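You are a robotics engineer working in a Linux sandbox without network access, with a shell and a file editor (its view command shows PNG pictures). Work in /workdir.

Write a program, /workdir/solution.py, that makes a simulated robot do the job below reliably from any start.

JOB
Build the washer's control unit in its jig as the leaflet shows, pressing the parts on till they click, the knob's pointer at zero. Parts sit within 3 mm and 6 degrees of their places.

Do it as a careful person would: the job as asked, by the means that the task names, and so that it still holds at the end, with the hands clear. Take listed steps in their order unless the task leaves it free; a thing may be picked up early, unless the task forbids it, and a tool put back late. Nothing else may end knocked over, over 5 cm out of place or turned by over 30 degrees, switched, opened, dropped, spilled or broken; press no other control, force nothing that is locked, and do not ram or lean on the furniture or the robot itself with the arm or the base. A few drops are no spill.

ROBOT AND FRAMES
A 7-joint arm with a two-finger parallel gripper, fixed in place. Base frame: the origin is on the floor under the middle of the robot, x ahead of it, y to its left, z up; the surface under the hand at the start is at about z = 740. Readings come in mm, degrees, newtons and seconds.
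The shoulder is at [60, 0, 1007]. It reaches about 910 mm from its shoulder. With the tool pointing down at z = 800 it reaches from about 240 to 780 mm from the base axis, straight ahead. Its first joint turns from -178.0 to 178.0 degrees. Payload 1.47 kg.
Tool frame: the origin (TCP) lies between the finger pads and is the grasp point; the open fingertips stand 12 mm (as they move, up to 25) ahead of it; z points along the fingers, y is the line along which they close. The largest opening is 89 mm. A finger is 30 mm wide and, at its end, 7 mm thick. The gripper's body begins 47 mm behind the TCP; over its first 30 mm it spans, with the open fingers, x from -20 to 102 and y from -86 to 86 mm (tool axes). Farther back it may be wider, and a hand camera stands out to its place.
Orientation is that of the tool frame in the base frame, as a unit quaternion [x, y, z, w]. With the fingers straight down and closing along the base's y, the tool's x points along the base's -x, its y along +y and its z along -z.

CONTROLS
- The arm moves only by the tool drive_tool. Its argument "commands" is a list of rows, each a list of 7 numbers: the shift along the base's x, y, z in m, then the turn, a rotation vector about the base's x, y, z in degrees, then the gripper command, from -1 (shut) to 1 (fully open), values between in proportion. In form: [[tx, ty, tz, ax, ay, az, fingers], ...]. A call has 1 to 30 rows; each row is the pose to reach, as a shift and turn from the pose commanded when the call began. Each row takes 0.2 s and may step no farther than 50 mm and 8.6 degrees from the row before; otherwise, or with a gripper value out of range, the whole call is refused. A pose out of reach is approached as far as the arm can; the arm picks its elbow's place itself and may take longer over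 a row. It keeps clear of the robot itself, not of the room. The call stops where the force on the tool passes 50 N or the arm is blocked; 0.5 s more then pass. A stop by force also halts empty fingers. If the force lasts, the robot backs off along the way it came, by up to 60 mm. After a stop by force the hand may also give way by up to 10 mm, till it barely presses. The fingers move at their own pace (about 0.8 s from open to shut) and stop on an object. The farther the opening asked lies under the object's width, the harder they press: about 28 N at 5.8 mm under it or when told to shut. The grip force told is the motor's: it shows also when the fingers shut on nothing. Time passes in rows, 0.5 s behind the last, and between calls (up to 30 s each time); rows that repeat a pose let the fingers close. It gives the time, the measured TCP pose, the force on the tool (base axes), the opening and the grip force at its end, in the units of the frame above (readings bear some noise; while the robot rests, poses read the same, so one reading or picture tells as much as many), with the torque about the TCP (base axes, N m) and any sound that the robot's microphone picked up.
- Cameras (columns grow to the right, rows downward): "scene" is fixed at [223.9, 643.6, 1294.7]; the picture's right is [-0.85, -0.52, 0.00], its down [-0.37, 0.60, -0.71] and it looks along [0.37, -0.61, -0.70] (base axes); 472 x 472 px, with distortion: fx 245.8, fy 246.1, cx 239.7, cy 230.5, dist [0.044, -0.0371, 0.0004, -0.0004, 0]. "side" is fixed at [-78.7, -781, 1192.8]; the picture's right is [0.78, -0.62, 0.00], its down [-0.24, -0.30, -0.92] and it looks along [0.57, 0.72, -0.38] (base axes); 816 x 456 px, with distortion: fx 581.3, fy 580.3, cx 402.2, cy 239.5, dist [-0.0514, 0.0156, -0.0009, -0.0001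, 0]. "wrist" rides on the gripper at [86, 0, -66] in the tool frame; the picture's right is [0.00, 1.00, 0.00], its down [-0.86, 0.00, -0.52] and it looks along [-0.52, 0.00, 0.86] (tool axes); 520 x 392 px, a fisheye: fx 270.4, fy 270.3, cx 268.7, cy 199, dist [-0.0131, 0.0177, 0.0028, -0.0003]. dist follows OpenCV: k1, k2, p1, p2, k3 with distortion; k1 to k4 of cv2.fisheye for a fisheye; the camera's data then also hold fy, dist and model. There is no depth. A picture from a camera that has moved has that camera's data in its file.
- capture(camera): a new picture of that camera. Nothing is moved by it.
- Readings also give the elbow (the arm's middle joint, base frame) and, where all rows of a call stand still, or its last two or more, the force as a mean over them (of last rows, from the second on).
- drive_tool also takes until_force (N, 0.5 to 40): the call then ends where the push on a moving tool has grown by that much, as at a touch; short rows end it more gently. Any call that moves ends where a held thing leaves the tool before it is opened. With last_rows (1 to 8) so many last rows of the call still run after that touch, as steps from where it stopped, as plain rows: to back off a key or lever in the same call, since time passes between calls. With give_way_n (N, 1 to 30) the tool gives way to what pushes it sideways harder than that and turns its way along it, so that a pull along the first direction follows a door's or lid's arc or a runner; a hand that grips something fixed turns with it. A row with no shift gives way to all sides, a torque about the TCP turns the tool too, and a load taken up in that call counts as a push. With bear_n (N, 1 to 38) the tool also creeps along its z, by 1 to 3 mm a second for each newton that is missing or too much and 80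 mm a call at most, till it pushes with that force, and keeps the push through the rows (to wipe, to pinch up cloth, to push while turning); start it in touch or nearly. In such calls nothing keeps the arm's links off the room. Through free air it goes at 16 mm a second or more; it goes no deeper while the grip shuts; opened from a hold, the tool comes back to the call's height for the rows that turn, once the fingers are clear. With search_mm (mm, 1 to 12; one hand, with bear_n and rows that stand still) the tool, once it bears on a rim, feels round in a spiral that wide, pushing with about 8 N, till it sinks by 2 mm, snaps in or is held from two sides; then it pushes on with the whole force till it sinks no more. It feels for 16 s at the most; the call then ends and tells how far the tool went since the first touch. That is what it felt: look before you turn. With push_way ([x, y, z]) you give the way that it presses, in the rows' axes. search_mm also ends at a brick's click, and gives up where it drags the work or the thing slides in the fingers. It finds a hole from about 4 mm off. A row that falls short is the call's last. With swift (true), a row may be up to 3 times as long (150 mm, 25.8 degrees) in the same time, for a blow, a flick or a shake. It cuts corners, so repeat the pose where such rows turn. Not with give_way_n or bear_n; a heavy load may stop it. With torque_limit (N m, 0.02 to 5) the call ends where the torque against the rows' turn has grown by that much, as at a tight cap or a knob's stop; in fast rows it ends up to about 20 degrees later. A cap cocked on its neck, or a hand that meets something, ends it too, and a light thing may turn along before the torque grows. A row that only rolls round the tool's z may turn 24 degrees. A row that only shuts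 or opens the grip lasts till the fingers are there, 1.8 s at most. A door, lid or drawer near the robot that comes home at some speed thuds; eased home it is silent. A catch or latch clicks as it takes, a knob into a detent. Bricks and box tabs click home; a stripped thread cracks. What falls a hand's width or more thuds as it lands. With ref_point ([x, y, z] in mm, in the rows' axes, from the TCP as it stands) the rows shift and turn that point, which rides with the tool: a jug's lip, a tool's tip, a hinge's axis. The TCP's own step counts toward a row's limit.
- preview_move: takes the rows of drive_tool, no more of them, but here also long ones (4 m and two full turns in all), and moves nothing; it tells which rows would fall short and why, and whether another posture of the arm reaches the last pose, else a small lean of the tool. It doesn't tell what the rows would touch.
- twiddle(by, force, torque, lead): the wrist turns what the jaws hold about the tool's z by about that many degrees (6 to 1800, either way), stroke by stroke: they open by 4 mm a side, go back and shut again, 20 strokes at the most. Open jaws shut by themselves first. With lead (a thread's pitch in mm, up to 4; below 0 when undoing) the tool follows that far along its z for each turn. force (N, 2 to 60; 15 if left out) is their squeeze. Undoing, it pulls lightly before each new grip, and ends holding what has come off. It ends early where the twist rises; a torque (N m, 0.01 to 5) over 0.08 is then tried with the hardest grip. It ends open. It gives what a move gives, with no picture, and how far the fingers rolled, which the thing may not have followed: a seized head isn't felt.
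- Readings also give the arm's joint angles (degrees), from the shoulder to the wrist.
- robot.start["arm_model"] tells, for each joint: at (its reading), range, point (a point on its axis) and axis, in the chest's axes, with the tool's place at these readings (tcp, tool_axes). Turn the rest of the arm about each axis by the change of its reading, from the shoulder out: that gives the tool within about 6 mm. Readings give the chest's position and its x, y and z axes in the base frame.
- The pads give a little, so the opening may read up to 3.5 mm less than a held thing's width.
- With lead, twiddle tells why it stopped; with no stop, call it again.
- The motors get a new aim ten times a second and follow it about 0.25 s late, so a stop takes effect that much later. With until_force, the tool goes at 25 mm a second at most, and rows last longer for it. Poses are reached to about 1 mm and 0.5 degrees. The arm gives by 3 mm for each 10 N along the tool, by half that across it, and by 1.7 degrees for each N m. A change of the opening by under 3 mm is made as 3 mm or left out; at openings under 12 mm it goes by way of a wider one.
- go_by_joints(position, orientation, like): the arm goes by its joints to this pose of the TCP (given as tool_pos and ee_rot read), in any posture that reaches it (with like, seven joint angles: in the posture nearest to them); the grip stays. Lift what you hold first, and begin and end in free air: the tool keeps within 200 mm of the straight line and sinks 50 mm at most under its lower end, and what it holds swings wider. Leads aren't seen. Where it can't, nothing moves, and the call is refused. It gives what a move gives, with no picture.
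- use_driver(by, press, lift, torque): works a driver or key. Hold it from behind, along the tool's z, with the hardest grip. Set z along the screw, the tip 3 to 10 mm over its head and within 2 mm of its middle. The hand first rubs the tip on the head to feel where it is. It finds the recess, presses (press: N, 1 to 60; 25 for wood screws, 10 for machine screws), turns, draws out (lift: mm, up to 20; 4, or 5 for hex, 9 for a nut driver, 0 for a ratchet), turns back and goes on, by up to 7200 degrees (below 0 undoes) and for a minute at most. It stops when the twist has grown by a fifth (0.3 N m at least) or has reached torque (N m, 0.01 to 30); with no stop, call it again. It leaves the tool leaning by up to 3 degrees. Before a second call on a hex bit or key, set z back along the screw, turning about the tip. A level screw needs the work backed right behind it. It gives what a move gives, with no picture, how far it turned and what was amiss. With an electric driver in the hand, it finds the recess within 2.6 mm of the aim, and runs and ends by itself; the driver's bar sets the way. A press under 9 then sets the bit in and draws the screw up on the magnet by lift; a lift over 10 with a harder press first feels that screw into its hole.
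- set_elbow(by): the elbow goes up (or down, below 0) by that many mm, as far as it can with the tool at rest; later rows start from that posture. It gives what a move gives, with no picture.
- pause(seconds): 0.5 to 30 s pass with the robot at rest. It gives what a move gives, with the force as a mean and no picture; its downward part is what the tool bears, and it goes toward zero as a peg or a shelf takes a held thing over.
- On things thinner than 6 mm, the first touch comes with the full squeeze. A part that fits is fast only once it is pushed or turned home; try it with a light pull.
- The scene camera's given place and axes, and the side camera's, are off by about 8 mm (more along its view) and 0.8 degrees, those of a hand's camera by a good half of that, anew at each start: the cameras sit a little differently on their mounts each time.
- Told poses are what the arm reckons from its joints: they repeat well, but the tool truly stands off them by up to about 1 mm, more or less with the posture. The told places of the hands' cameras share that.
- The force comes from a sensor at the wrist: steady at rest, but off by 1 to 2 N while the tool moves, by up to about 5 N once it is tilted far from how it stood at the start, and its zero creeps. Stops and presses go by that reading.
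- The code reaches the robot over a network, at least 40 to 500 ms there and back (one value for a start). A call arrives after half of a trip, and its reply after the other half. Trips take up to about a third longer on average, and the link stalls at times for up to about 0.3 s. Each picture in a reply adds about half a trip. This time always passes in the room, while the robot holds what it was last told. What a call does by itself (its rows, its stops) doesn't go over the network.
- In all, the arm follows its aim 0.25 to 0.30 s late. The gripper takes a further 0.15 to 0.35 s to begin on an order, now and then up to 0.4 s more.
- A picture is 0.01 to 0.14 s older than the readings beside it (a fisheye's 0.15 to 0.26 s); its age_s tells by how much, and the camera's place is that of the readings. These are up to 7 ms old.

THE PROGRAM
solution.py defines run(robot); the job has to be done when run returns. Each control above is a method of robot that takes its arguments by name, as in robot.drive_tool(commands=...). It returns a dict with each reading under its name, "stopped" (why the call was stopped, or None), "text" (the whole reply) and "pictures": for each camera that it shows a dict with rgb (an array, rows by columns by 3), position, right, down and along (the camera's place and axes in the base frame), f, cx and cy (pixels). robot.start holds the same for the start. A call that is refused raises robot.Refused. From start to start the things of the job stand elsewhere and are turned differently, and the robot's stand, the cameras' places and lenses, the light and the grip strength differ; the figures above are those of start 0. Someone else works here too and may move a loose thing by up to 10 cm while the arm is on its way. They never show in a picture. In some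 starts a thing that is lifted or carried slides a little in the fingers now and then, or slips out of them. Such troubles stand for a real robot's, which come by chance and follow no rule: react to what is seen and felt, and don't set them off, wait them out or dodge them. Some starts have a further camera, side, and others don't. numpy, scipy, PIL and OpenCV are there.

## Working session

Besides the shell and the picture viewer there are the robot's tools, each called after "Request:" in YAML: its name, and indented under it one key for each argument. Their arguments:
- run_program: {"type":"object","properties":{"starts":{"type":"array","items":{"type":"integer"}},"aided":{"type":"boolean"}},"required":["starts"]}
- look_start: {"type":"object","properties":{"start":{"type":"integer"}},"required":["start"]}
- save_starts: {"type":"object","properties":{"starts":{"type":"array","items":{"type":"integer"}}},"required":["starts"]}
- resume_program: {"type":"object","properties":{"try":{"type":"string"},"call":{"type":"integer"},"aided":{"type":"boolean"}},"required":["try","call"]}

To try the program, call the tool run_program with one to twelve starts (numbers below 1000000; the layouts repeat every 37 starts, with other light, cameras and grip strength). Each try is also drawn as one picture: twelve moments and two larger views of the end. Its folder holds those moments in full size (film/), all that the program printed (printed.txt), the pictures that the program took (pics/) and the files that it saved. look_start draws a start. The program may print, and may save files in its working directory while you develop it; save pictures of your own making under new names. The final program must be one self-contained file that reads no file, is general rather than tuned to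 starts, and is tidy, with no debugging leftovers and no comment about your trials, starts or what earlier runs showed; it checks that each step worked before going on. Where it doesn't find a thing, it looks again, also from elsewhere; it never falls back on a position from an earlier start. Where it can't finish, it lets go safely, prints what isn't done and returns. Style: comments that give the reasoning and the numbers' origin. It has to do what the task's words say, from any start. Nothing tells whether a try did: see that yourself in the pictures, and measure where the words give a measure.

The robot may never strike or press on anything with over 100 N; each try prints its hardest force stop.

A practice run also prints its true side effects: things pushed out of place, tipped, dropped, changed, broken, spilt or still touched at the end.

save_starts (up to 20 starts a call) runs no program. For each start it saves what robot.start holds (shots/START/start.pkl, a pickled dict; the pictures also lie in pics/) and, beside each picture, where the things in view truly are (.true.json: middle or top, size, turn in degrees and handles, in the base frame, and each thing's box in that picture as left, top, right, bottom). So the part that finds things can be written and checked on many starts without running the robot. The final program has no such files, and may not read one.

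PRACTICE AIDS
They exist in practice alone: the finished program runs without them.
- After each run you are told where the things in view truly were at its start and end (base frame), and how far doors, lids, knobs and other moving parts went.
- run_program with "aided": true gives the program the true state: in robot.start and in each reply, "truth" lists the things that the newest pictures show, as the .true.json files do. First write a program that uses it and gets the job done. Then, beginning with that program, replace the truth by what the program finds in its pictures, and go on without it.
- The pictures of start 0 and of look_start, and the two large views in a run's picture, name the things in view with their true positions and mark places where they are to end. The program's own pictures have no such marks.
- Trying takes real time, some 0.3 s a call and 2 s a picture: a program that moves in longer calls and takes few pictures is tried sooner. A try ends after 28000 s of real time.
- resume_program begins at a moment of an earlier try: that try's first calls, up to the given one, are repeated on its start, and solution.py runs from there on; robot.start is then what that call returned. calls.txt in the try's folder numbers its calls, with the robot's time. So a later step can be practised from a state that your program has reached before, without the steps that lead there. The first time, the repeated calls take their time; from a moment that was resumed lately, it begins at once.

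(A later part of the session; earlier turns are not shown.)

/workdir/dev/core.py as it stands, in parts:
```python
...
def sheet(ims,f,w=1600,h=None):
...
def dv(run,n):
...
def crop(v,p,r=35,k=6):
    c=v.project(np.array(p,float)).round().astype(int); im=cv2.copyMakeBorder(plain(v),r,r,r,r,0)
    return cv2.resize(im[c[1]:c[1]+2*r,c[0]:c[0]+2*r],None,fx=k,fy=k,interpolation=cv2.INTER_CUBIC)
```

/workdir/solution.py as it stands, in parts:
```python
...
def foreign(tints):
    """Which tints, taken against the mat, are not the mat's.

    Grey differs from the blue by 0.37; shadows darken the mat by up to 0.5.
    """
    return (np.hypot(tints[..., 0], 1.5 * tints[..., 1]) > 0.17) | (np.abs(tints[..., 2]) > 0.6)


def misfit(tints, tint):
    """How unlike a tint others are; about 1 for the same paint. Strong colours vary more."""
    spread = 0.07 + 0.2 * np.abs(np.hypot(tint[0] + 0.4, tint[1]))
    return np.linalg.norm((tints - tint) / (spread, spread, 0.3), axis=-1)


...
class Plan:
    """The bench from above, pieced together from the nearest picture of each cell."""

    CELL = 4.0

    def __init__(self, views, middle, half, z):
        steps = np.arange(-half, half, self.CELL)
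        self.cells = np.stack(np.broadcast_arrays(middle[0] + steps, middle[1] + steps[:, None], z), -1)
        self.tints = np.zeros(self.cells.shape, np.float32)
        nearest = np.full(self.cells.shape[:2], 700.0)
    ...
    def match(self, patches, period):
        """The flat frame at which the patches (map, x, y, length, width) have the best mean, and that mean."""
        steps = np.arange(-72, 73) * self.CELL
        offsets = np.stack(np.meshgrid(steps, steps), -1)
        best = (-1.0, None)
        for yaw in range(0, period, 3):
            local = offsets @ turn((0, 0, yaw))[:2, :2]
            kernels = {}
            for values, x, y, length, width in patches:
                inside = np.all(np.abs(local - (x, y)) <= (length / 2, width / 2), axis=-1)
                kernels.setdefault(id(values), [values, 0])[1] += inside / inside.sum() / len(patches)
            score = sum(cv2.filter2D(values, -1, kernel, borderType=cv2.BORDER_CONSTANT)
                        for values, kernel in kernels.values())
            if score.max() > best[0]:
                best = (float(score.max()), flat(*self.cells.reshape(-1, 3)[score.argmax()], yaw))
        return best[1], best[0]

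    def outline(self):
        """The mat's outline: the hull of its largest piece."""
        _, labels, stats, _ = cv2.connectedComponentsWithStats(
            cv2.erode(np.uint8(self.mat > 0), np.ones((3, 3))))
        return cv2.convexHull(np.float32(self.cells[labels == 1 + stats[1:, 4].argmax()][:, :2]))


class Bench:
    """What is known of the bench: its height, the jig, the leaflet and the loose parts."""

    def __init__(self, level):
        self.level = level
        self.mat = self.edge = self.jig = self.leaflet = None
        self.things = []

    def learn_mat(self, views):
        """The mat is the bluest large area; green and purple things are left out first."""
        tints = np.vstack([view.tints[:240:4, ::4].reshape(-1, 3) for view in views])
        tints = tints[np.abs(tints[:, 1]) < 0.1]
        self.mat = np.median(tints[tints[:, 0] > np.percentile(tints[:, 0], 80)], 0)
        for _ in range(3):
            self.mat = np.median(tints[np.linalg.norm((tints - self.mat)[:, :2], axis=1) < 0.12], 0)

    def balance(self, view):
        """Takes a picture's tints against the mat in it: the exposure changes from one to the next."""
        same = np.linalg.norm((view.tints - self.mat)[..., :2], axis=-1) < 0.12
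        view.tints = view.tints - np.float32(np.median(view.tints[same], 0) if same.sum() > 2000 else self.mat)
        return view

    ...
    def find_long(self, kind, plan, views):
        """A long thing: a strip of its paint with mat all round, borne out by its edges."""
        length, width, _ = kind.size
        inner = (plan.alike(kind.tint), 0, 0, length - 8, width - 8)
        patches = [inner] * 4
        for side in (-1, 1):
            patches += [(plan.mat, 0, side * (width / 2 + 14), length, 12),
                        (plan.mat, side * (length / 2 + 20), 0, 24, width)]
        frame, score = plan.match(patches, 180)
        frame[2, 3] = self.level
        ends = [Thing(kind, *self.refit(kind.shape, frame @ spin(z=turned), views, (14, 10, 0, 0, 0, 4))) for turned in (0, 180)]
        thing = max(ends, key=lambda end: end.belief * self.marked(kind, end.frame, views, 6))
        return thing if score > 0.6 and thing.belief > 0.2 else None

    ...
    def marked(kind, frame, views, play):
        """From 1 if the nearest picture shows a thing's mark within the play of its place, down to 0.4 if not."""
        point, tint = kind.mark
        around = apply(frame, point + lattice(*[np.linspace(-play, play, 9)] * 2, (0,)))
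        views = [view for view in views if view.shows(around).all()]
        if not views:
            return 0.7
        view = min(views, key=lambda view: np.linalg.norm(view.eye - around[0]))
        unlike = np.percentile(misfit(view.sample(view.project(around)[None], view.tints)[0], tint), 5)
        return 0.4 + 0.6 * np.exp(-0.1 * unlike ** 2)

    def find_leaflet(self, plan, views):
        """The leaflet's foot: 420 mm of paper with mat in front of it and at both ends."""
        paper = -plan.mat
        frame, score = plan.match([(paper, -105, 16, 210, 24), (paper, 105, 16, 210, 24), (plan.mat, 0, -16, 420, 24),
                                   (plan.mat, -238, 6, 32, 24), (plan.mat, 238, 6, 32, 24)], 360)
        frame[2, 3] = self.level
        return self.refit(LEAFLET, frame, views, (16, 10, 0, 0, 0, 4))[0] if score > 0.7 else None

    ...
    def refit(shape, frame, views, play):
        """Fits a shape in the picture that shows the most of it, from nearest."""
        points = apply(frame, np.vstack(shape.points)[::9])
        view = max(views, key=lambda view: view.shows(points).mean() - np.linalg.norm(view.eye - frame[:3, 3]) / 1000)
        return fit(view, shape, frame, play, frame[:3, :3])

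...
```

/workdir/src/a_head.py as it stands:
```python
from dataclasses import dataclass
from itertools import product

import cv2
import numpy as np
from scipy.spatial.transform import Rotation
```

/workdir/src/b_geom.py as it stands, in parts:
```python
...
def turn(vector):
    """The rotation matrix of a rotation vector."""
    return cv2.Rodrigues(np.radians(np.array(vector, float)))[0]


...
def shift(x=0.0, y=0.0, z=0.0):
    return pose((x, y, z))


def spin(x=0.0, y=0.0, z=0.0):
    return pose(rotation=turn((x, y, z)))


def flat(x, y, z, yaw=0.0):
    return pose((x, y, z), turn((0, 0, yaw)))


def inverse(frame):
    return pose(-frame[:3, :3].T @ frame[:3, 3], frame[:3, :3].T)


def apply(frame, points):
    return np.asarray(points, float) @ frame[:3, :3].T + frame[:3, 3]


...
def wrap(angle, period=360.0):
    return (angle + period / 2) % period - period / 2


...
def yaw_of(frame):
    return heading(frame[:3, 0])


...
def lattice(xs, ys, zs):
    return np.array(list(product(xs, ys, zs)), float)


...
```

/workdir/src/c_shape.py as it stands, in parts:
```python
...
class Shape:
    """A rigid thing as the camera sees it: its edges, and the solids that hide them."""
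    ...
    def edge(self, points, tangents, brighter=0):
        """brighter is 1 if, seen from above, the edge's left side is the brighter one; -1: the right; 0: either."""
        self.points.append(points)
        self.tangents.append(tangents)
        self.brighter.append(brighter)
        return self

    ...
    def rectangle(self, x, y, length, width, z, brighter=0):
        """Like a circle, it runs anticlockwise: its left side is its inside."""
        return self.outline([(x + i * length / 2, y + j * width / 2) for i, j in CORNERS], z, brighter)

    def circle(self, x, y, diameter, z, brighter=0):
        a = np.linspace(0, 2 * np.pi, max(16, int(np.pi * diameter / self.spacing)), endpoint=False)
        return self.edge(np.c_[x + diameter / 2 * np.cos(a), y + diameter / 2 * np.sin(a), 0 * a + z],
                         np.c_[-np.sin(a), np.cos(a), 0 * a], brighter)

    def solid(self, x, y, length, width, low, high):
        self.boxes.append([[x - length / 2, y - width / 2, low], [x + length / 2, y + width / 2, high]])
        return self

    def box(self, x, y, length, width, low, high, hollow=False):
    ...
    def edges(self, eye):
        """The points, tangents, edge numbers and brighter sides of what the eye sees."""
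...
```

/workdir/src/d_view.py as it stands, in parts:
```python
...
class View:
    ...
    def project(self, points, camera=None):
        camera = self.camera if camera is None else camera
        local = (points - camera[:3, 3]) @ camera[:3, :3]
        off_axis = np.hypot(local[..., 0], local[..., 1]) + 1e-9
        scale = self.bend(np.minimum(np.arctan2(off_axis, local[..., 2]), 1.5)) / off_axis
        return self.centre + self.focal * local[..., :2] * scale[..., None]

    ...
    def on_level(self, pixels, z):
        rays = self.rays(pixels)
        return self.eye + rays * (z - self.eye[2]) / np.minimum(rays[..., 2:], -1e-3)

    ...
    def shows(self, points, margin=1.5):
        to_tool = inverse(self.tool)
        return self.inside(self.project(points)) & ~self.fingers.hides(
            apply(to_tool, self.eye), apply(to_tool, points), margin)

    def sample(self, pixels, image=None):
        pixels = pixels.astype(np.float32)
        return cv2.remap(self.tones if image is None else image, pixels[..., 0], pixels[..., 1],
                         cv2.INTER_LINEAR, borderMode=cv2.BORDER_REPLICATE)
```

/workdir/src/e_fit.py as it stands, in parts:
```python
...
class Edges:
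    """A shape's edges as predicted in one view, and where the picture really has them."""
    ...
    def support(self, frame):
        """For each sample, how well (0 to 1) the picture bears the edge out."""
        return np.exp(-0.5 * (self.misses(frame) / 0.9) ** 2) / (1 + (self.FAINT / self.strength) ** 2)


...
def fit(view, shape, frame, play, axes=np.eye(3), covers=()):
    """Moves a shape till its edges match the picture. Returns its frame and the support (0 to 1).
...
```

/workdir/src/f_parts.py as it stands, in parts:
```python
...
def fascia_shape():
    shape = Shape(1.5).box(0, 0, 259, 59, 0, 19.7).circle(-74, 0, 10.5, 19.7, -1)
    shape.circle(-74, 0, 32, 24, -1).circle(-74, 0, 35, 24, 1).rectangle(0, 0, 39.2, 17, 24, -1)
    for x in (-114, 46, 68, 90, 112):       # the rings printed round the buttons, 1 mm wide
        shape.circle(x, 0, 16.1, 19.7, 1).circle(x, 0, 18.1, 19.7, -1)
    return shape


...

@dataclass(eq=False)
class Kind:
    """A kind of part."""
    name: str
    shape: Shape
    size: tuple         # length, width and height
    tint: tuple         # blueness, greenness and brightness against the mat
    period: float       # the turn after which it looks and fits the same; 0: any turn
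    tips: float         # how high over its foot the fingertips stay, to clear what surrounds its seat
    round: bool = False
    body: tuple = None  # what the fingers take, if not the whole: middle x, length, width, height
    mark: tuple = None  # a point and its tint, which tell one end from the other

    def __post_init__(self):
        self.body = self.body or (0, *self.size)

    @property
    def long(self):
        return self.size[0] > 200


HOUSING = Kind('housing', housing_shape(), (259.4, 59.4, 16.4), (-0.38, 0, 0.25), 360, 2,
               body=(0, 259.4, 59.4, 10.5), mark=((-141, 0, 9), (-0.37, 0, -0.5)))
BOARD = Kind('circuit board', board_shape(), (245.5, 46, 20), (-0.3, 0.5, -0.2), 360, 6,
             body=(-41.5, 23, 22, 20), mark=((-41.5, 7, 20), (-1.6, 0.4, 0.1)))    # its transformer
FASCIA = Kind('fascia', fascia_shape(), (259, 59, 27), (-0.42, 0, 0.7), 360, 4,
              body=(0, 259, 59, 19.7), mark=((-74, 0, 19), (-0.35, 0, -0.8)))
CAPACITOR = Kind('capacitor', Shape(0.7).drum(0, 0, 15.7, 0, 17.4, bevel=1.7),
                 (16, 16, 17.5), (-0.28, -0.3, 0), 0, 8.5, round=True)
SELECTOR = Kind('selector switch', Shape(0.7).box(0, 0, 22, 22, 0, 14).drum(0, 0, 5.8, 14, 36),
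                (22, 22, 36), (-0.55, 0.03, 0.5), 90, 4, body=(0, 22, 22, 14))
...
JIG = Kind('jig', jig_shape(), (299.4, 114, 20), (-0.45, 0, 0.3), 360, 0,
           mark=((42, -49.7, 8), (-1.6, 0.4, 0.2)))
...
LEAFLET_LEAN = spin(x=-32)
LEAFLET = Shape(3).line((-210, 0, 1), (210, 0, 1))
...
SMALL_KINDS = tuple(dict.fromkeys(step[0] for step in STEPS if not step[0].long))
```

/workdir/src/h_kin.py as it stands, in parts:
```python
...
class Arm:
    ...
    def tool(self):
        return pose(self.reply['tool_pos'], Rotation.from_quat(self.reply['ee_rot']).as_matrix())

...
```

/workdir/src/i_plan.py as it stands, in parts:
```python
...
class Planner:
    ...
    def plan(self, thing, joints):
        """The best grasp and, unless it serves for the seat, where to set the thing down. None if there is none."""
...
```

```bash
cd /workdir && grep -n -B14 -A16 "pop" runs/014_start1/log.txt | cut -c1-200; sed -n 245,256p runs/014_start1/calls.txt | cut -c1-250; grep -h "heard" runs/01[45]*/log.txt | grep -o "\['heard[^]]*\]" | sort | uniq -c
```

```text
113- 326.2 c231 v50 unloaded [ 0.19 -0.44  0.2 ] [-0.41  0.24 -0.26] (2.20 0.30 1.80) 1 12.80
114- 330.2 c235 v51 base housing [ 0.1  -0.74] 0.14 0.52
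115- 330.2 c235 v51 base circuit board [ 0.35 -1.05] 0.00 0.74
116- 330.2 c235 v51 inspected [0.58 0.05] -0.00 0.58
117- 330.2 c235 v51 ===== relay 62
118- 334.2 c238 v52 seen relay <relay [676.3 117.2] 42 b=0.72> (<seat yaw -138 lean 0/0> None)
119- 339.8 c241 v52 gripped 18.70 19 27.80 [ 0.33  0.56 -0.02]
120- 339.8 c242 v52    truth in tool relay [-0.34 -0.6  -0.48] 0.06 (15.00 19.00 17.00)
121- 339.8 c242 v53 held [-0.9  -0.    1.33] [-0.    0.07  0.  ] 0.94 [ 0.32  0.5  -0.  ] [ 0.   -0.   -0.01] 0.82
122- 344.4 c246 v53    truth in tool relay [ 0.43 -0.47  0.01] -0.16 (15.00 19.00 17.00)
123- 344.4 c246 v54 base circuit board [ 0.29 -1.49] -0.05 0.81
124- 344.4 c246 v54 held [ 0.59 -0.    0.09] [0.   0.71 0.  ] 0.78 [ 0.51  0.27 -0.  ] [-0.    0.    1.14] 0.83
125- 347.7 c248 v54 touch [0.42 0.02 3.  ] [0.   0.   0.05] (0.00 -0.20 0.30) 0 18.70
126- 349.3 c249 v54 light [ 0.48  2.12 -0.1 ] [0.16 0.16 0.13] (-2.70 -1.10 13.60) 1 18.70
127: 350.7 c250 !! None ['heard: pop'] 18.7
128- 350.7 c250 v54 unloaded [ 0.03 -0.09 -0.2 ] [ 0.16  0.16 -0.03] (1.30 -0.20 0.30) 1 18.70
129- 356.0 c254 v55 base housing [ 0.47 -0.85] 0.09 0.55
130- 356.0 c254 v55 base circuit board [ 0.31 -1.07] -0.03 0.75
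131- 356.0 c254 v55 inspected [ 0.05 -0.22] 4.95 0.83
132- 356.0 c254 v55 ===== relay 86
133- 360.3 c257 v56 seen relay <relay [ 439.3 -116.4] 159 b=0.60> (<seat yaw -201 lean 0/0> None)
134- 365.4 c260 v56 gripped 19.10 19 28.20 [ 0.03 -0.22 -0.12]
135- 365.4 c261 v56    truth in tool relay [-0.41  0.01 -0.48] -0.68 (15.00 19.00 17.00)
136- 365.4 c261 v57 held [-2.74 -0.    3.45] [-0.    1.72 -0.  ] 0.91 [-0.25 -0.25  0.  ] [-0.    0.   -0.32] 0.75
137- 370.7 c265 v57    truth in tool relay [0.09 0.16 0.42] -0.16 (15.00 19.00 17.00)
138- 370.7 c265 v58 base circuit board [-0.19 -1.79] -0.07 0.78
139- 370.7 c265 v58 held [ 0.24 -0.    0.87] [-0.    0.31 -0.  ] 0.84 [ 0.97  0.06 -0.  ] [ 0.   -0.   -0.33] 0.87
140- 374.1 c267 v58 touch [0.01 0.58 2.8 ] [0.   0.16 0.18] (-0.20 -0.30 0.10) 0 19.10
141- 375.7 c268 v58 light [0.22 2.08 0.1 ] [-0.08 -0.08 -0.31] (-0.90 0.30 12.20) 1 19.10
142- 377.1 c269 v58 unloaded [-0.39  0.09  0.2 ] [-0.08 -0.08  0.18] (2.90 0.10 1.40) 1 19.10
143- 382.0 c273 v59 base housing [-0.   -0.69] 0.08 0.54
245 344.4 s drive_tool
246 344.4 s capture
247 345.7 s drive_tool
248 347.7 s drive_tool
249 349.3 s drive_tool
250 350.7 s drive_tool
251 352.5 s drive_tool
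252 353.9 s drive_tool
253 356.0 s drive_tool
254 356.1 s capture
255 358.5 s go_by_joints
256 360.3 s drive_tool
      1 ['heard: pop']
      4 ['heard: thud']
```

```bash
cd /workdir && cat > dev/t1.py <<'E'
from core import *
for n in (53,54,55,56,59,63):
    v=dv('014_start1',n); T=v.d['truth']; T=T['things'] if isinstance(T,dict) else T
    J=v.bench.jig
    print(n,[(apply(inverse(J),t['centre']).round(1).tolist(),round(wrap(t['yaw']-yaw_of(J),180),1),t.get('tilt')) for t in T if t['name']=='relay'])
print(T[0])
E
cd dev && python3 t1.py; cat ../runs/014_start1/printed.txt | head; grep -h -A3 " light " ../runs/015*/log.txt | grep -E "light|unloaded|press" | awk '{print $4, $0}' | grep -o "^[a-z]* \|(.*)" | paste - - | head -40
```

```text
53 [([500.7, -104.0, 7.9], 50.8, 0), ([255.7, -117.3, 7.9], 68.8, 0), ([23.4, 120.4, 8.9], -48.2, 0)]
54 [([500.7, -104.0, 7.9], 50.8, 0), ([255.7, -117.3, 7.9], 68.8, 0), ([62.0, -1.7, 52.9], -0.2, 1)]
55 [([500.7, -104.0, 7.9], 50.8, 0), ([255.7, -117.3, 7.9], 68.8, 0), ([62.0, -1.7, 26.9], 0.8, 0)]
56 [([500.7, -104.0, 7.9], 50.8, 0), ([255.7, -117.3, 7.9], 68.8, 0), ([62.0, -1.7, 26.9], 0.8, 0)]
59 [([500.7, -104.0, 7.9], 50.8, 0), ([87.0, -1.8, 27.9], -1.2, 0), ([63.0, -1.7, 26.9], 0.8, 0)]
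63 [([111.0, -1.9, 27.9], -1.2, 0), ([87.0, -1.8, 27.9], -1.2, 0), ([63.0, -1.7, 26.9], 0.8, 0)]
{'name': 'unit housing', 'centre': [554.0, 149.0, 759.0], 'size': [278.0, 59.0, 16.0], 'yaw': -90.0, 'tilt': 0, 'foot_top_z': [751.0, 767.0]}
light 	(-0.30 -1.20 10.80)
unloaded 	(1.10 3.10 -0.10)
light 	(0.30 -0.60 11.60)
unloaded 	(-0.40 0.00 0.60)
light 	(0.90 0.60 5.50)
unloaded 	(1.70 2.40 -0.10)
light 	(-1.20 -1.70 12.40)
unloaded 	(1.50 1.40 1.40)
light 	(0.10 -0.60 12.70)
press 	(-1.40 -2.10 25.30)
unloaded 	(1.80 4.40 2.40)
light 	(0.20 0.40 11.70)
press 	(0.00 -0.30 24.50)
unloaded 	(1.80 4.50 2.70)
light 	(-0.30 -0.20 11.90)
press 	(1.10 0.50 23.90)
unloaded 	(1.60 3.30 2.20)
light 	(0.10 -0.70 12.30)
press 	(-0.90 -0.50 24.10)
unloaded 	(2.40 2.70 2.50)
light 	(0.20 0.20 11.10)
unloaded 	(-0.20 0.10 0.50)
light 	(0.30 0.00 12.30)
press 	(-1.10 -1.70 26.70)
unloaded 	(2.10 2.90 2.70)
light 	(-0.10 0.40 9.60)
unloaded 	(1.40 1.90 1.60)
light 	(-0.70 -1.40 11.20)
unloaded 	(2.00 1.00 2.70)
light 	(-0.30 0.40 11.70)
unloaded 	(1.30 2.50 0.40)
light 	(-0.30 -0.40 12.70)
press 	(-1.60 -1.20 24.40)
unloaded 	(1.50 3.20 2.90)
light 	(-0.40 0.00 13.00)
press 	(-1.30 -1.10 24.50)
unloaded 	(2.00 3.90 3.00)
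light 	(-0.70 -1.60 12.90)
press 	(-0.20 -0.20 25.40)
unloaded 	(2.60 3.50 3.00)
```

```bash
cd /workdir
cat > dev/t1.py <<'E'
from core import *
ims=[]
for run in sorted(glob.glob('/workdir/runs/015*')):
    run=run.split('/')[-1]
    for f in sorted(glob.glob(f'/workdir/runs/{run}/v*.pkl')):
        d=pickle.load(open(f,'rb'))
        if d['held'] and d['held'][0]=='fascia':
            v=dv(run,int(f[-7:-4]))
            if apply(inverse(v.held.frame),v.eye)[0]<0 and len(ims)<2 and (not ims or run!=last):
                last=run
                fr,s=fit(v,FASCIA.shape,v.held.frame,(6,0,6,0,4,0),v.tool[:3,:3])
                ims.append(crop(v,apply(fr,(-74,0,20)),75,5)); print(run,f[-7:-4],s)
                im=ims[-1].copy(); c=v.project(apply(fr,(-74,0,20))).round()
                e=Edges(v,FASCIA.shape,fr,2)
                for p,q in zip(e.pixels,e.support(fr)): cv2.circle(im,tuple(((p-c+75.5)*5).astype(int).tolist()),2,(0,int(255*q),int(255-255*q)),-1)
                over=im
sheet([ims[-1],over],'/tmp/a.png')
E
cd dev && python3 t1.py
```

```text
015_start2 078 0.39763259345538626
```

View /tmp/a.png

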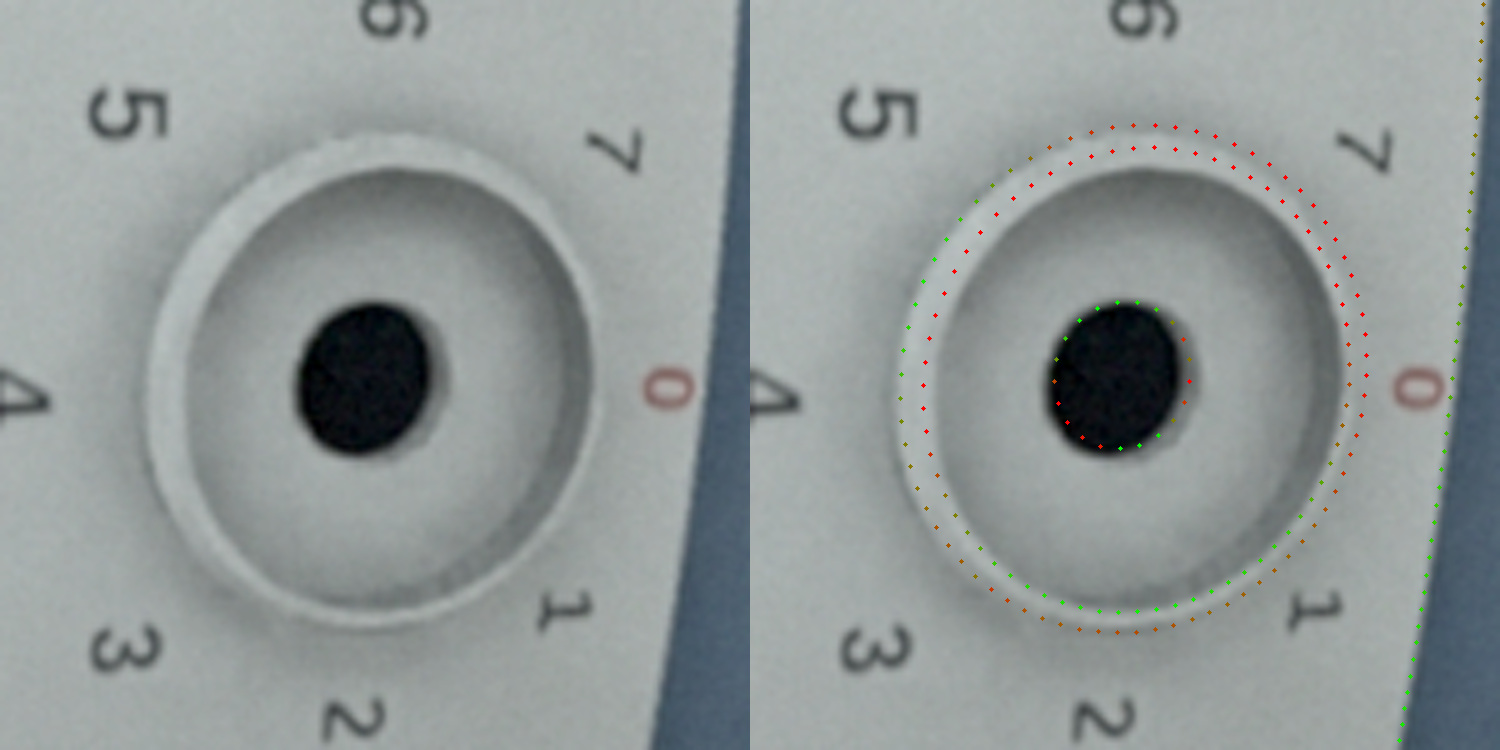

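```bash
cd /workdir && cat > dev/t1.py <<'E'
from core import *
base=Shape(1.5).box(0,0,259,59,0,19.7).circle(-74,0,10.5,19.7,-1).rectangle(0,0,39.2,17,24,-1)
for x in (-114,46,68,90,112): base.circle(x,0,16.1,19.7,1).circle(x,0,18.1,19.7,-1)
D=[]
for run in sorted(glob.glob('/workdir/runs/01[45]*')):
    run=run.split('/')[-1]
    for f in sorted(glob.glob(f'/workdir/runs/{run}/v*.pkl'))[16:]:
        d=pickle.load(open(f,'rb'))
        if len(d.get('done',[]))>10: continue
        v=dv(run,int(f[-7:-4]))
        for t in v.things+v.unit+[v.held]:
            if t and t.kind is FASCIA and np.linalg.norm(apply(t.frame,(-74,0,20))-v.eye)<260 and v.shows(apply(t.frame,lattice((-95,-53),(-20,20),(20,)))).all():
                fr,s=fit(v,base,t.frame,(5,5,0,0,0,2),t.frame[:3,:3])
                if s>.6: D.append((v,fr))
print(len(D))
for name,ds,zs,b in (('inner',np.arange(28,33,.4),np.arange(21,27,.5),-1),('outer',np.arange(32,37,.4),np.arange(19,27,.5),1)):
    R=np.array([[np.mean([ (lambda e:e.support(fr).mean() if len(e.points) else 0)(Edges(v,Shape(1.5).circle(-74,0,d,z,b),fr,2)) for v,fr in D]) for z in zs] for d in ds])
    i,j=np.unravel_index(R.argmax(),R.shape); print(name,ds[i],zs[j],R.max())
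R={(l,w,z):np.mean([(lambda e:e.support(fr).mean() if len(e.points) else 0)(Edges(v,Shape(1.5).rectangle(0,0,l,w,z,-1),fr,2)) for v,fr in D]) for l in (37.5,38.2,39.2,40) for w in (15.5,16.2,17,17.7) for z in (22,23,24,25)}
print(sorted(R.items(),key=lambda a:-a[1])[:4])
R={(d,z):np.mean([(lambda e:e.support(fr).mean() if len(e.points) else 0)(Edges(v,Shape(1.5).circle(-74,0,d,z,-1),fr,2)) for v,fr in D]) for d in (9.5,10,10.5,11,11.5) for z in (18,18.5,19,19.7,20.3)}
print(sorted(R.items(),key=lambda a:-a[1])[:4])
E
cd dev && python3 t1.py
```

```text
31
inner 30.79999999999999 24.0 0.7087659410527515
outer 32.0 19.0 0.4164820251954083
[((39.2, 17, 24), np.float64(0.8227037845545506)), ((38.2, 17, 24), np.float64(0.7775256885147506)), ((39.2, 16.2, 24), np.float64(0.7753285390445976)), ((40, 17, 24), np.float64(0.7679210175093232))]
[((11, 19), np.float64(0.70797506980306)), ((11, 18.5), np.float64(0.704211623468954)), ((10.5, 18.5), np.float64(0.6865430607286964)), ((10.5, 19), np.float64(0.6794575258025325))]
```

```bash
cd /workdir && cp -r src /tmp/src_v15 && python3 - <<'E'
import re
p='src/f_parts.py'; s=open(p).read()
s=s.replace("""box(0, 0, 259, 59, 0, 19.7).circle(-74, 0, 10.5, 19.7, -1)
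    shape.circle(-74, 0, 32, 24, -1).circle(-74, 0, 35, 24, 1).rectangle(0, 0, 39.2, 17, 24, -1)""","""box(0, 0, 259, 59, 0, 19.7).circle(-74, 0, 11, 19.2, -1)
    shape.circle(-74, 0, 30.8, 24, -1).rectangle(0, 0, 39.2, 17, 24, -1)      # the rims for ring and bezel""")
s=s.replace("""        self.body = self.body or (0, *self.size)
""","""        self.body = self.body or (0, *self.size)
        self.points = np.vstack(self.shape.points)
""")
open(p,'w').write(s)
p='src/c_shape.py'; s=open(p).read()
s+='''

@dataclass
class Bulk:
    """The room that something takes up: a box or a drum, by the frame at its middle and its half sizes."""
    frame: np.ndarray
    half: np.ndarray
    round: bool = False

    def points(self):
        return apply(self.frame, lattice(*(np.linspace(-half, half, int(half / 6) + 2) for half in self.half)))

    def distance(self, points):
        """How far the nearest of the points is from it; below zero if inside."""
        local = np.abs(apply(inverse(self.frame), points))
        if self.round:
            local = np.c_[np.hypot(local[:, 0], local[:, 1]), 0 * local[:, 1], local[:, 2]]
        over = local - self.half
        return (np.linalg.norm(np.maximum(over, 0), axis=1) + np.minimum(over.max(1), 0)).min()

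    def hides(self, eye, points, margin):
        (x, y, z), to_own = self.half, inverse(self.frame)
        return Shape().solid(0, 0, 2 * x, 2 * y, -z, z).hides(apply(to_own, eye), apply(to_own, points), margin)


def clearance(points, bulks):
    return min(bulk.distance(points) for bulk in bulks)
'''
open(p,'w').write(s)
p='src/d_view.py'; s=open(p).read()
s+='''
    def silhouette(self, points):
        """The mask of the points' hull."""
        hull = cv2.convexHull(np.int32(16 * self.project(points)))
        return cv2.fillConvexPoly(np.zeros(self.rgb.shape[:2], np.uint8), hull, 1, shift=4) > 0


def grown(mask, pixels):
    return cv2.dilate(np.uint8(mask), np.ones((2 * pixels + 1,) * 2)) > 0


def pixels_of(mask):
    return np.argwhere(mask)[:, ::-1]
'''
open(p,'w').write(s)
E
cat > src/g_bench.py <<'E'


# ---------------------------------------------------------------- what lies on the bench

def foreign(tints):
    """Which tints, taken against the mat, are not the mat's.

    Grey differs from the blue by 0.37; shadows darken the mat by up to 0.5.
    """
    return (np.hypot(tints[..., 0], 1.5 * tints[..., 1]) > 0.17) | (np.abs(tints[..., 2]) > 0.6)


def misfit(tints, tint):
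    """How unlike a tint others are; about 1 for the same paint. Strong colours vary more."""
    spread = 0.07 + 0.2 * np.abs(np.hypot(tint[0] + 0.4, tint[1]))
    return np.linalg.norm((tints - tint) / (spread, spread, 0.3), axis=-1)


@dataclass(eq=False)
class Thing:
    kind: Kind
    frame: np.ndarray
    belief: float = 1.0         # 0: something is there, but a close look did not bear out what
    distance: float = 0.0       # from the camera, when it was fitted
    shape: Shape = None         # its own, with all that has been fitted onto it

    def __post_init__(self):
        self.shape = self.shape or self.kind.shape

    @property
    def middle(self):
        return apply(self.frame, (0, 0, self.kind.body[3] / 2))

    @property
    def points(self):
        return apply(self.frame, self.kind.points)

    @property
    def upright(self):
        return self.frame[2, 2] > 0.9

    @property
    def bulk(self):
        length, width, height = self.kind.size
        tab = 19 if self.kind is HOUSING else 0
        return Bulk(self.frame @ shift(-tab / 2, 0, height / 2), np.array([length + tab, width, height]) / 2,
                    self.kind.round)

    def grounded(self):
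        """Its frame, turned as it is, with its middle over the origin and its lowest point at height zero."""
        return shift(*-self.middle[:2], -self.points[:, 2].min()) @ self.frame


def rests(kind):
    """The ways in which a small part can lie: its frame, the period of its yaw, and how likely that is."""
    length, width, height = kind.body[1:]
    ways = [(np.eye(4), kind.period, 1.0)]
    if kind is SELECTOR:
        ways.append((spin(y=90), 360, 1.0))
    else:
        ways.append((spin(x=180), 0 if kind.round else 180, 0.8))
        # A part comes to rest on a face only if it is less than twice as tall as it is thick then.
        if length < 2 * height:
            ways.append((spin(y=90), 360, 0.8))
        if width < 2 * height and not kind.round:
            ways.append((spin(y=90) @ spin(z=90), 360, 0.8))
    return [(Thing(kind, turned).grounded(), period, chance) for turned, period, chance in ways]


class Plan:
    """The bench from above, pieced together from the nearest picture of each cell."""

    CELL = 4.0

    def __init__(self, views, middle, half, z):
        steps = np.arange(-half, half, self.CELL)
        self.cells = np.stack(np.broadcast_arrays(middle[0] + steps, middle[1] + steps[:, None], z), -1)
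        self.tints = np.zeros(self.cells.shape, np.float32)
        nearest = np.full(self.cells.shape[:2], 700.0)
        for view in views:
            distance = np.linalg.norm(self.cells - view.eye, axis=-1)
            better = distance < nearest
            better[better] = view.shows(self.cells[better], 4)
            self.tints[better] = view.sample(view.project(self.cells), view.tints)[better]
            nearest[better] = distance[better]
        self.mat = np.float32((nearest < 700) * np.where(foreign(self.tints), -1, 1))

    def alike(self, tint):
        """1 for cells of this tint, 0.3 for other things, -1 for the mat and 0 where nothing was seen."""
        likeness = np.maximum(np.exp(-0.25 * misfit(self.tints, tint) ** 2), 0.3)
        return np.float32(likeness * (self.mat < 0) - (self.mat > 0))

    def match(self, patches, period):
        """The flat frame at which the patches (map, x, y, length, width) have the best mean, and that mean."""
        steps = np.arange(-72, 73) * self.CELL
        offsets = np.stack(np.meshgrid(steps, steps), -1)
        best = (-2.0, None)
        for yaw in range(0, period, 3):
            local = offsets @ turn((0, 0, yaw))[:2, :2]
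            kernels = {}
            for values, x, y, length, width in patches:
                inside = np.all(np.abs(local - (x, y)) <= (length / 2, width / 2), axis=-1)
                kernels.setdefault(id(values), [values, 0])[1] += inside / inside.sum() / len(patches)
            score = sum(cv2.filter2D(values, -1, kernel, borderType=cv2.BORDER_CONSTANT)
                        for values, kernel in kernels.values())
            if score.max() > best[0]:
                best = (float(score.max()), flat(*self.cells.reshape(-1, 3)[score.argmax()], yaw))
        return best[1], best[0]

    def outline(self):
        """The mat's outline: the hull of its largest piece."""
        _, labels, stats, _ = cv2.connectedComponentsWithStats(
            cv2.erode(np.uint8(self.mat > 0), np.ones((3, 3))))
        return ConvexHull(self.cells[labels == 1 + stats[1:, 4].argmax()][:, :2]).equations


class Bench:
    """What is known of the bench: its height, the jig, the leaflet and the loose parts."""

    def __init__(self, level):
        self.level = level
        self.mat = self.edge = self.jig = self.leaflet = None
        self.things = []

    def furniture(self):
        fixed = []
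        if self.leaflet is not None:
            fixed.append(Bulk(self.leaflet @ LEAFLET_LEAN @ shift(0, 90, 155), np.array([218, 96, 168])))
        if self.jig is not None:
            fixed.append(Thing(JIG, self.jig).bulk)
            fixed.append(Bulk(self.jig @ shift(z=34), np.array([130, 30, 34])))     # room for the unit
        return fixed

    def on_mat(self, points, margin=0.0):
        return (points[..., :2] @ self.edge[:, :2].T + self.edge[:, 2]).max(-1) <= -margin

    def learn_mat(self, views):
        """The mat is the bluest large area; green and purple things are left out first."""
        tints = np.vstack([view.tints[:240:4, ::4].reshape(-1, 3) for view in views])
        tints = tints[np.abs(tints[:, 1]) < 0.1]
        self.mat = np.median(tints[tints[:, 0] > np.percentile(tints[:, 0], 80)], 0)
        for _ in range(3):
            self.mat = np.median(tints[np.linalg.norm((tints - self.mat)[:, :2], axis=1) < 0.12], 0)

    def balance(self, view):
        """Takes a picture's tints against the mat in it: the exposure changes from one to the next."""
        same = np.linalg.norm((view.tints - self.mat)[..., :2], axis=-1) < 0.12
        view.tints = view.tints - np.float32(np.median(view.tints[same], 0) if same.sum() > 2000 else self.mat)
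        return view

    # ------------------------------------------------------------ the large things

    def find_long(self, kind, plan, views):
        """A long thing: a strip of its paint with mat all round, borne out by its edges."""
        length, width, _ = kind.size
        inner = (plan.alike(kind.tint), 0, 0, length - 8, width - 8)
        patches = [inner] * 4
        for side in (-1, 1):
            patches += [(plan.mat, 0, side * (width / 2 + 14), length, 12),
                        (plan.mat, side * (length / 2 + 20), 0, 24, width)]
        frame, score = plan.match(patches, 180)
        frame[2, 3] = self.level
        ends = [Thing(kind, *self.refit(kind.shape, frame @ spin(z=turned), views, (14, 10, 0, 0, 0, 4)))
                for turned in (0, 180)]
        thing = max(ends, key=lambda end: end.belief * self.marked(end, views, 6))
        return thing if score > 0.6 and thing.belief > 0.2 or score > 0.35 and thing.belief > 0.4 else None

    def find_leaflet(self, plan, views):
        """The leaflet's foot: 420 mm of paper with mat in front of it and at both ends."""
        paper = -plan.mat
        frame, score = plan.match([(paper, -105, 16, 210, 24), (paper, 105, 16, 210, 24), (plan.mat, 0, -16, 420, 24),
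                                   (plan.mat, -238, 6, 32, 24), (plan.mat, 238, 6, 32, 24)], 360)
        frame[2, 3] = self.level
        return self.refit(LEAFLET, frame, views, (16, 10, 0, 0, 0, 4))[0] if score > 0.7 else None

    @staticmethod
    def refit(shape, frame, views, play):
        """Fits a shape in the picture that shows the most of it, from nearest."""
        points = apply(frame, np.vstack(shape.points)[::9])
        view = max(views, key=lambda view: view.shows(points).mean() - np.linalg.norm(view.eye - frame[:3, 3]) / 1000)
        return fit(view, shape, frame, play, frame[:3, :3])

    @staticmethod
    def marked(thing, views, play):
        """From 1 if the nearest picture shows a thing's mark within the play of its place, down to 0.4 if not."""
        point, tint = thing.kind.mark
        around = apply(thing.frame, point + lattice(*[np.linspace(-play, play, 9)] * 2, (0,)))
        views = [view for view in views if view.shows(around).all()]
        if not views:
            return 0.7
        view = min(views, key=lambda view: np.linalg.norm(view.eye - around[0]))
        unlike = np.percentile(misfit(view.sample(view.project(around)[None], view.tints)[0], tint), 5)
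        return 0.4 + 0.6 * np.exp(-0.1 * unlike ** 2)

    # ------------------------------------------------------------ the small parts

    def blind(self, view, bulks):
        """The mask of where a picture can't show the mat: beyond its edge, and behind the fingers and the bulks."""
        rows, columns = view.rgb.shape[:2]
        points = view.on_level(lattice(range(0, rows, 2), range(0, columns, 2), (0,))[:, 1::-1], self.level)
        clear = self.on_mat(points)
        clear[clear] = view.shows(points[clear], 4)
        for bulk in bulks:
            clear[clear] = ~bulk.hides(view.eye, points[clear], 3)
        return ~clear.reshape(-1, len(range(0, columns, 2))).repeat(2, 0).repeat(2, 1)[:rows, :columns]

    def update(self, view):
        """Brings the loose parts up to date with a picture."""
        stuff = foreign(view.tints)
        not_mat = np.float32(grown(stuff | self.blind(view, self.furniture()), 2))
        self.things = [thing for thing in self.things
                       if view.sample(view.project(thing.points)[None], not_mat).mean() > 0.5]
        blind = self.blind(view, self.furniture() + [thing.bulk for thing in self.things if thing.kind.long])
        for spot, distance in self.spots(view, stuff & ~blind, blind):
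            shadows = {thing: view.silhouette(thing.points) for thing in self.things if not thing.kind.long}
            known = [thing for thing, mask in shadows.items() if (mask & spot).sum() > 0.1 * mask.sum()]
            explained = grown(sum((shadows[thing] for thing in known), 0 * spot), 3)
            stray = (spot & ~explained).sum() > max(25, 0.15 * spot.sum())
            # A part is fitted anew only if it has moved or is now seen from much nearer.
            thing = None
            if len(known) < 2 and (stray or any(other.distance > 1.2 * distance for other in known)):
                thing = self.recognise(view, spot, blind)
            if thing:
                self.things = [other for other in self.things if other not in known]
            elif known and stray:
                thing = self.recognise(view, spot & ~explained, blind | explained)
            if thing:
                thing.distance = distance
                self.things.append(thing)

    def spots(self, view, stuff, blind):
        """The patches that are the size of a small part or two and lie mostly in open mat, with their distances."""
        _, labels, stats, _ = cv2.connectedComponentsWithStats(np.uint8(stuff))
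        for label in np.flatnonzero((stats[:, 4] > 25) & (stats[:, 4] < 20000)):
            spot = labels == label
            points = view.on_level(pixels_of(spot), self.level + 8)
            distance = np.linalg.norm(points.mean(0) - view.eye)
            if (5 < np.linalg.norm(points - points.mean(0), axis=1).max() < 65 and distance < 520
                    and blind[grown(spot, 1) & ~spot].mean() < 0.35):
                yield spot, distance

    def recognise(self, view, spot, blind):
        """The kind and pose that explain a spot best, by its paint, its outline and its edges; or None."""
        depth = cv2.distanceTransform(np.uint8(spot), cv2.DIST_L2, 3)
        tint = view.tints[depth >= min(2.5, 0.6 * depth.max())].mean(0)
        filled = view.silhouette(view.on_level(pixels_of(spot), self.level)) & ~blind
        centre = pixels_of(filled).mean(0)

        def outline(thing):
            own = view.silhouette(thing.points[::2]) & ~blind
            return (own & filled).sum() / (own | filled).sum()

        guesses = []
        for kind in SMALL_KINDS:
            paint = np.exp(-0.04 * misfit(tint, kind.tint) ** 2)
            for rest, period, chance in rests(kind) if paint > 0.6 else ():
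                place = view.on_level(centre, self.level + Thing(kind, rest).middle[2])
                for yaw in range(0, period or 1, 30):
                    guess = Thing(kind, flat(*place[:2], self.level, yaw) @ rest, paint * chance)
                    guesses.append((outline(guess) * guess.belief, guess, 16 if period else 0))
        # Only the dozen guesses that cover the spot best are worth fitting.
        guesses = [guess for guess in sorted(guesses, key=lambda guess: -guess[0])[:12] if guess[0] > 0.25]
        for _, guess, turning in guesses:
            guess.frame, support = fit(view, guess.kind.shape, guess.frame, (4, 4, 0, 0, 0, turning))
            guess.belief *= support * outline(guess)
            if guess.kind.mark and guess.upright:
                guess.belief *= self.marked(guess, [view], 1)
        return max((guess for _, guess, _ in guesses if guess.belief > 0.27), key=lambda guess: guess.belief, default=None)
E
sed -i 's/^from scipy.spatial.transform import Rotation/from scipy.spatial import ConvexHull\nfrom scipy.spatial.transform import Rotation/' src/a_head.py
grep -n "ring" src/f_parts.py | head
```

```text
41:    shape.circle(-74, 0, 30.8, 24, -1).rectangle(0, 0, 39.2, 17, 24, -1)      # the rims for ring and bezel
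42:    for x in (-114, 46, 68, 90, 112):       # the rings printed round the buttons, 1 mm wide
94:RING = Kind('dial ring', Shape().drum(0, 0, 43.5, 0, 8.8).circle(0, 0, 35.4, 8.8),
```

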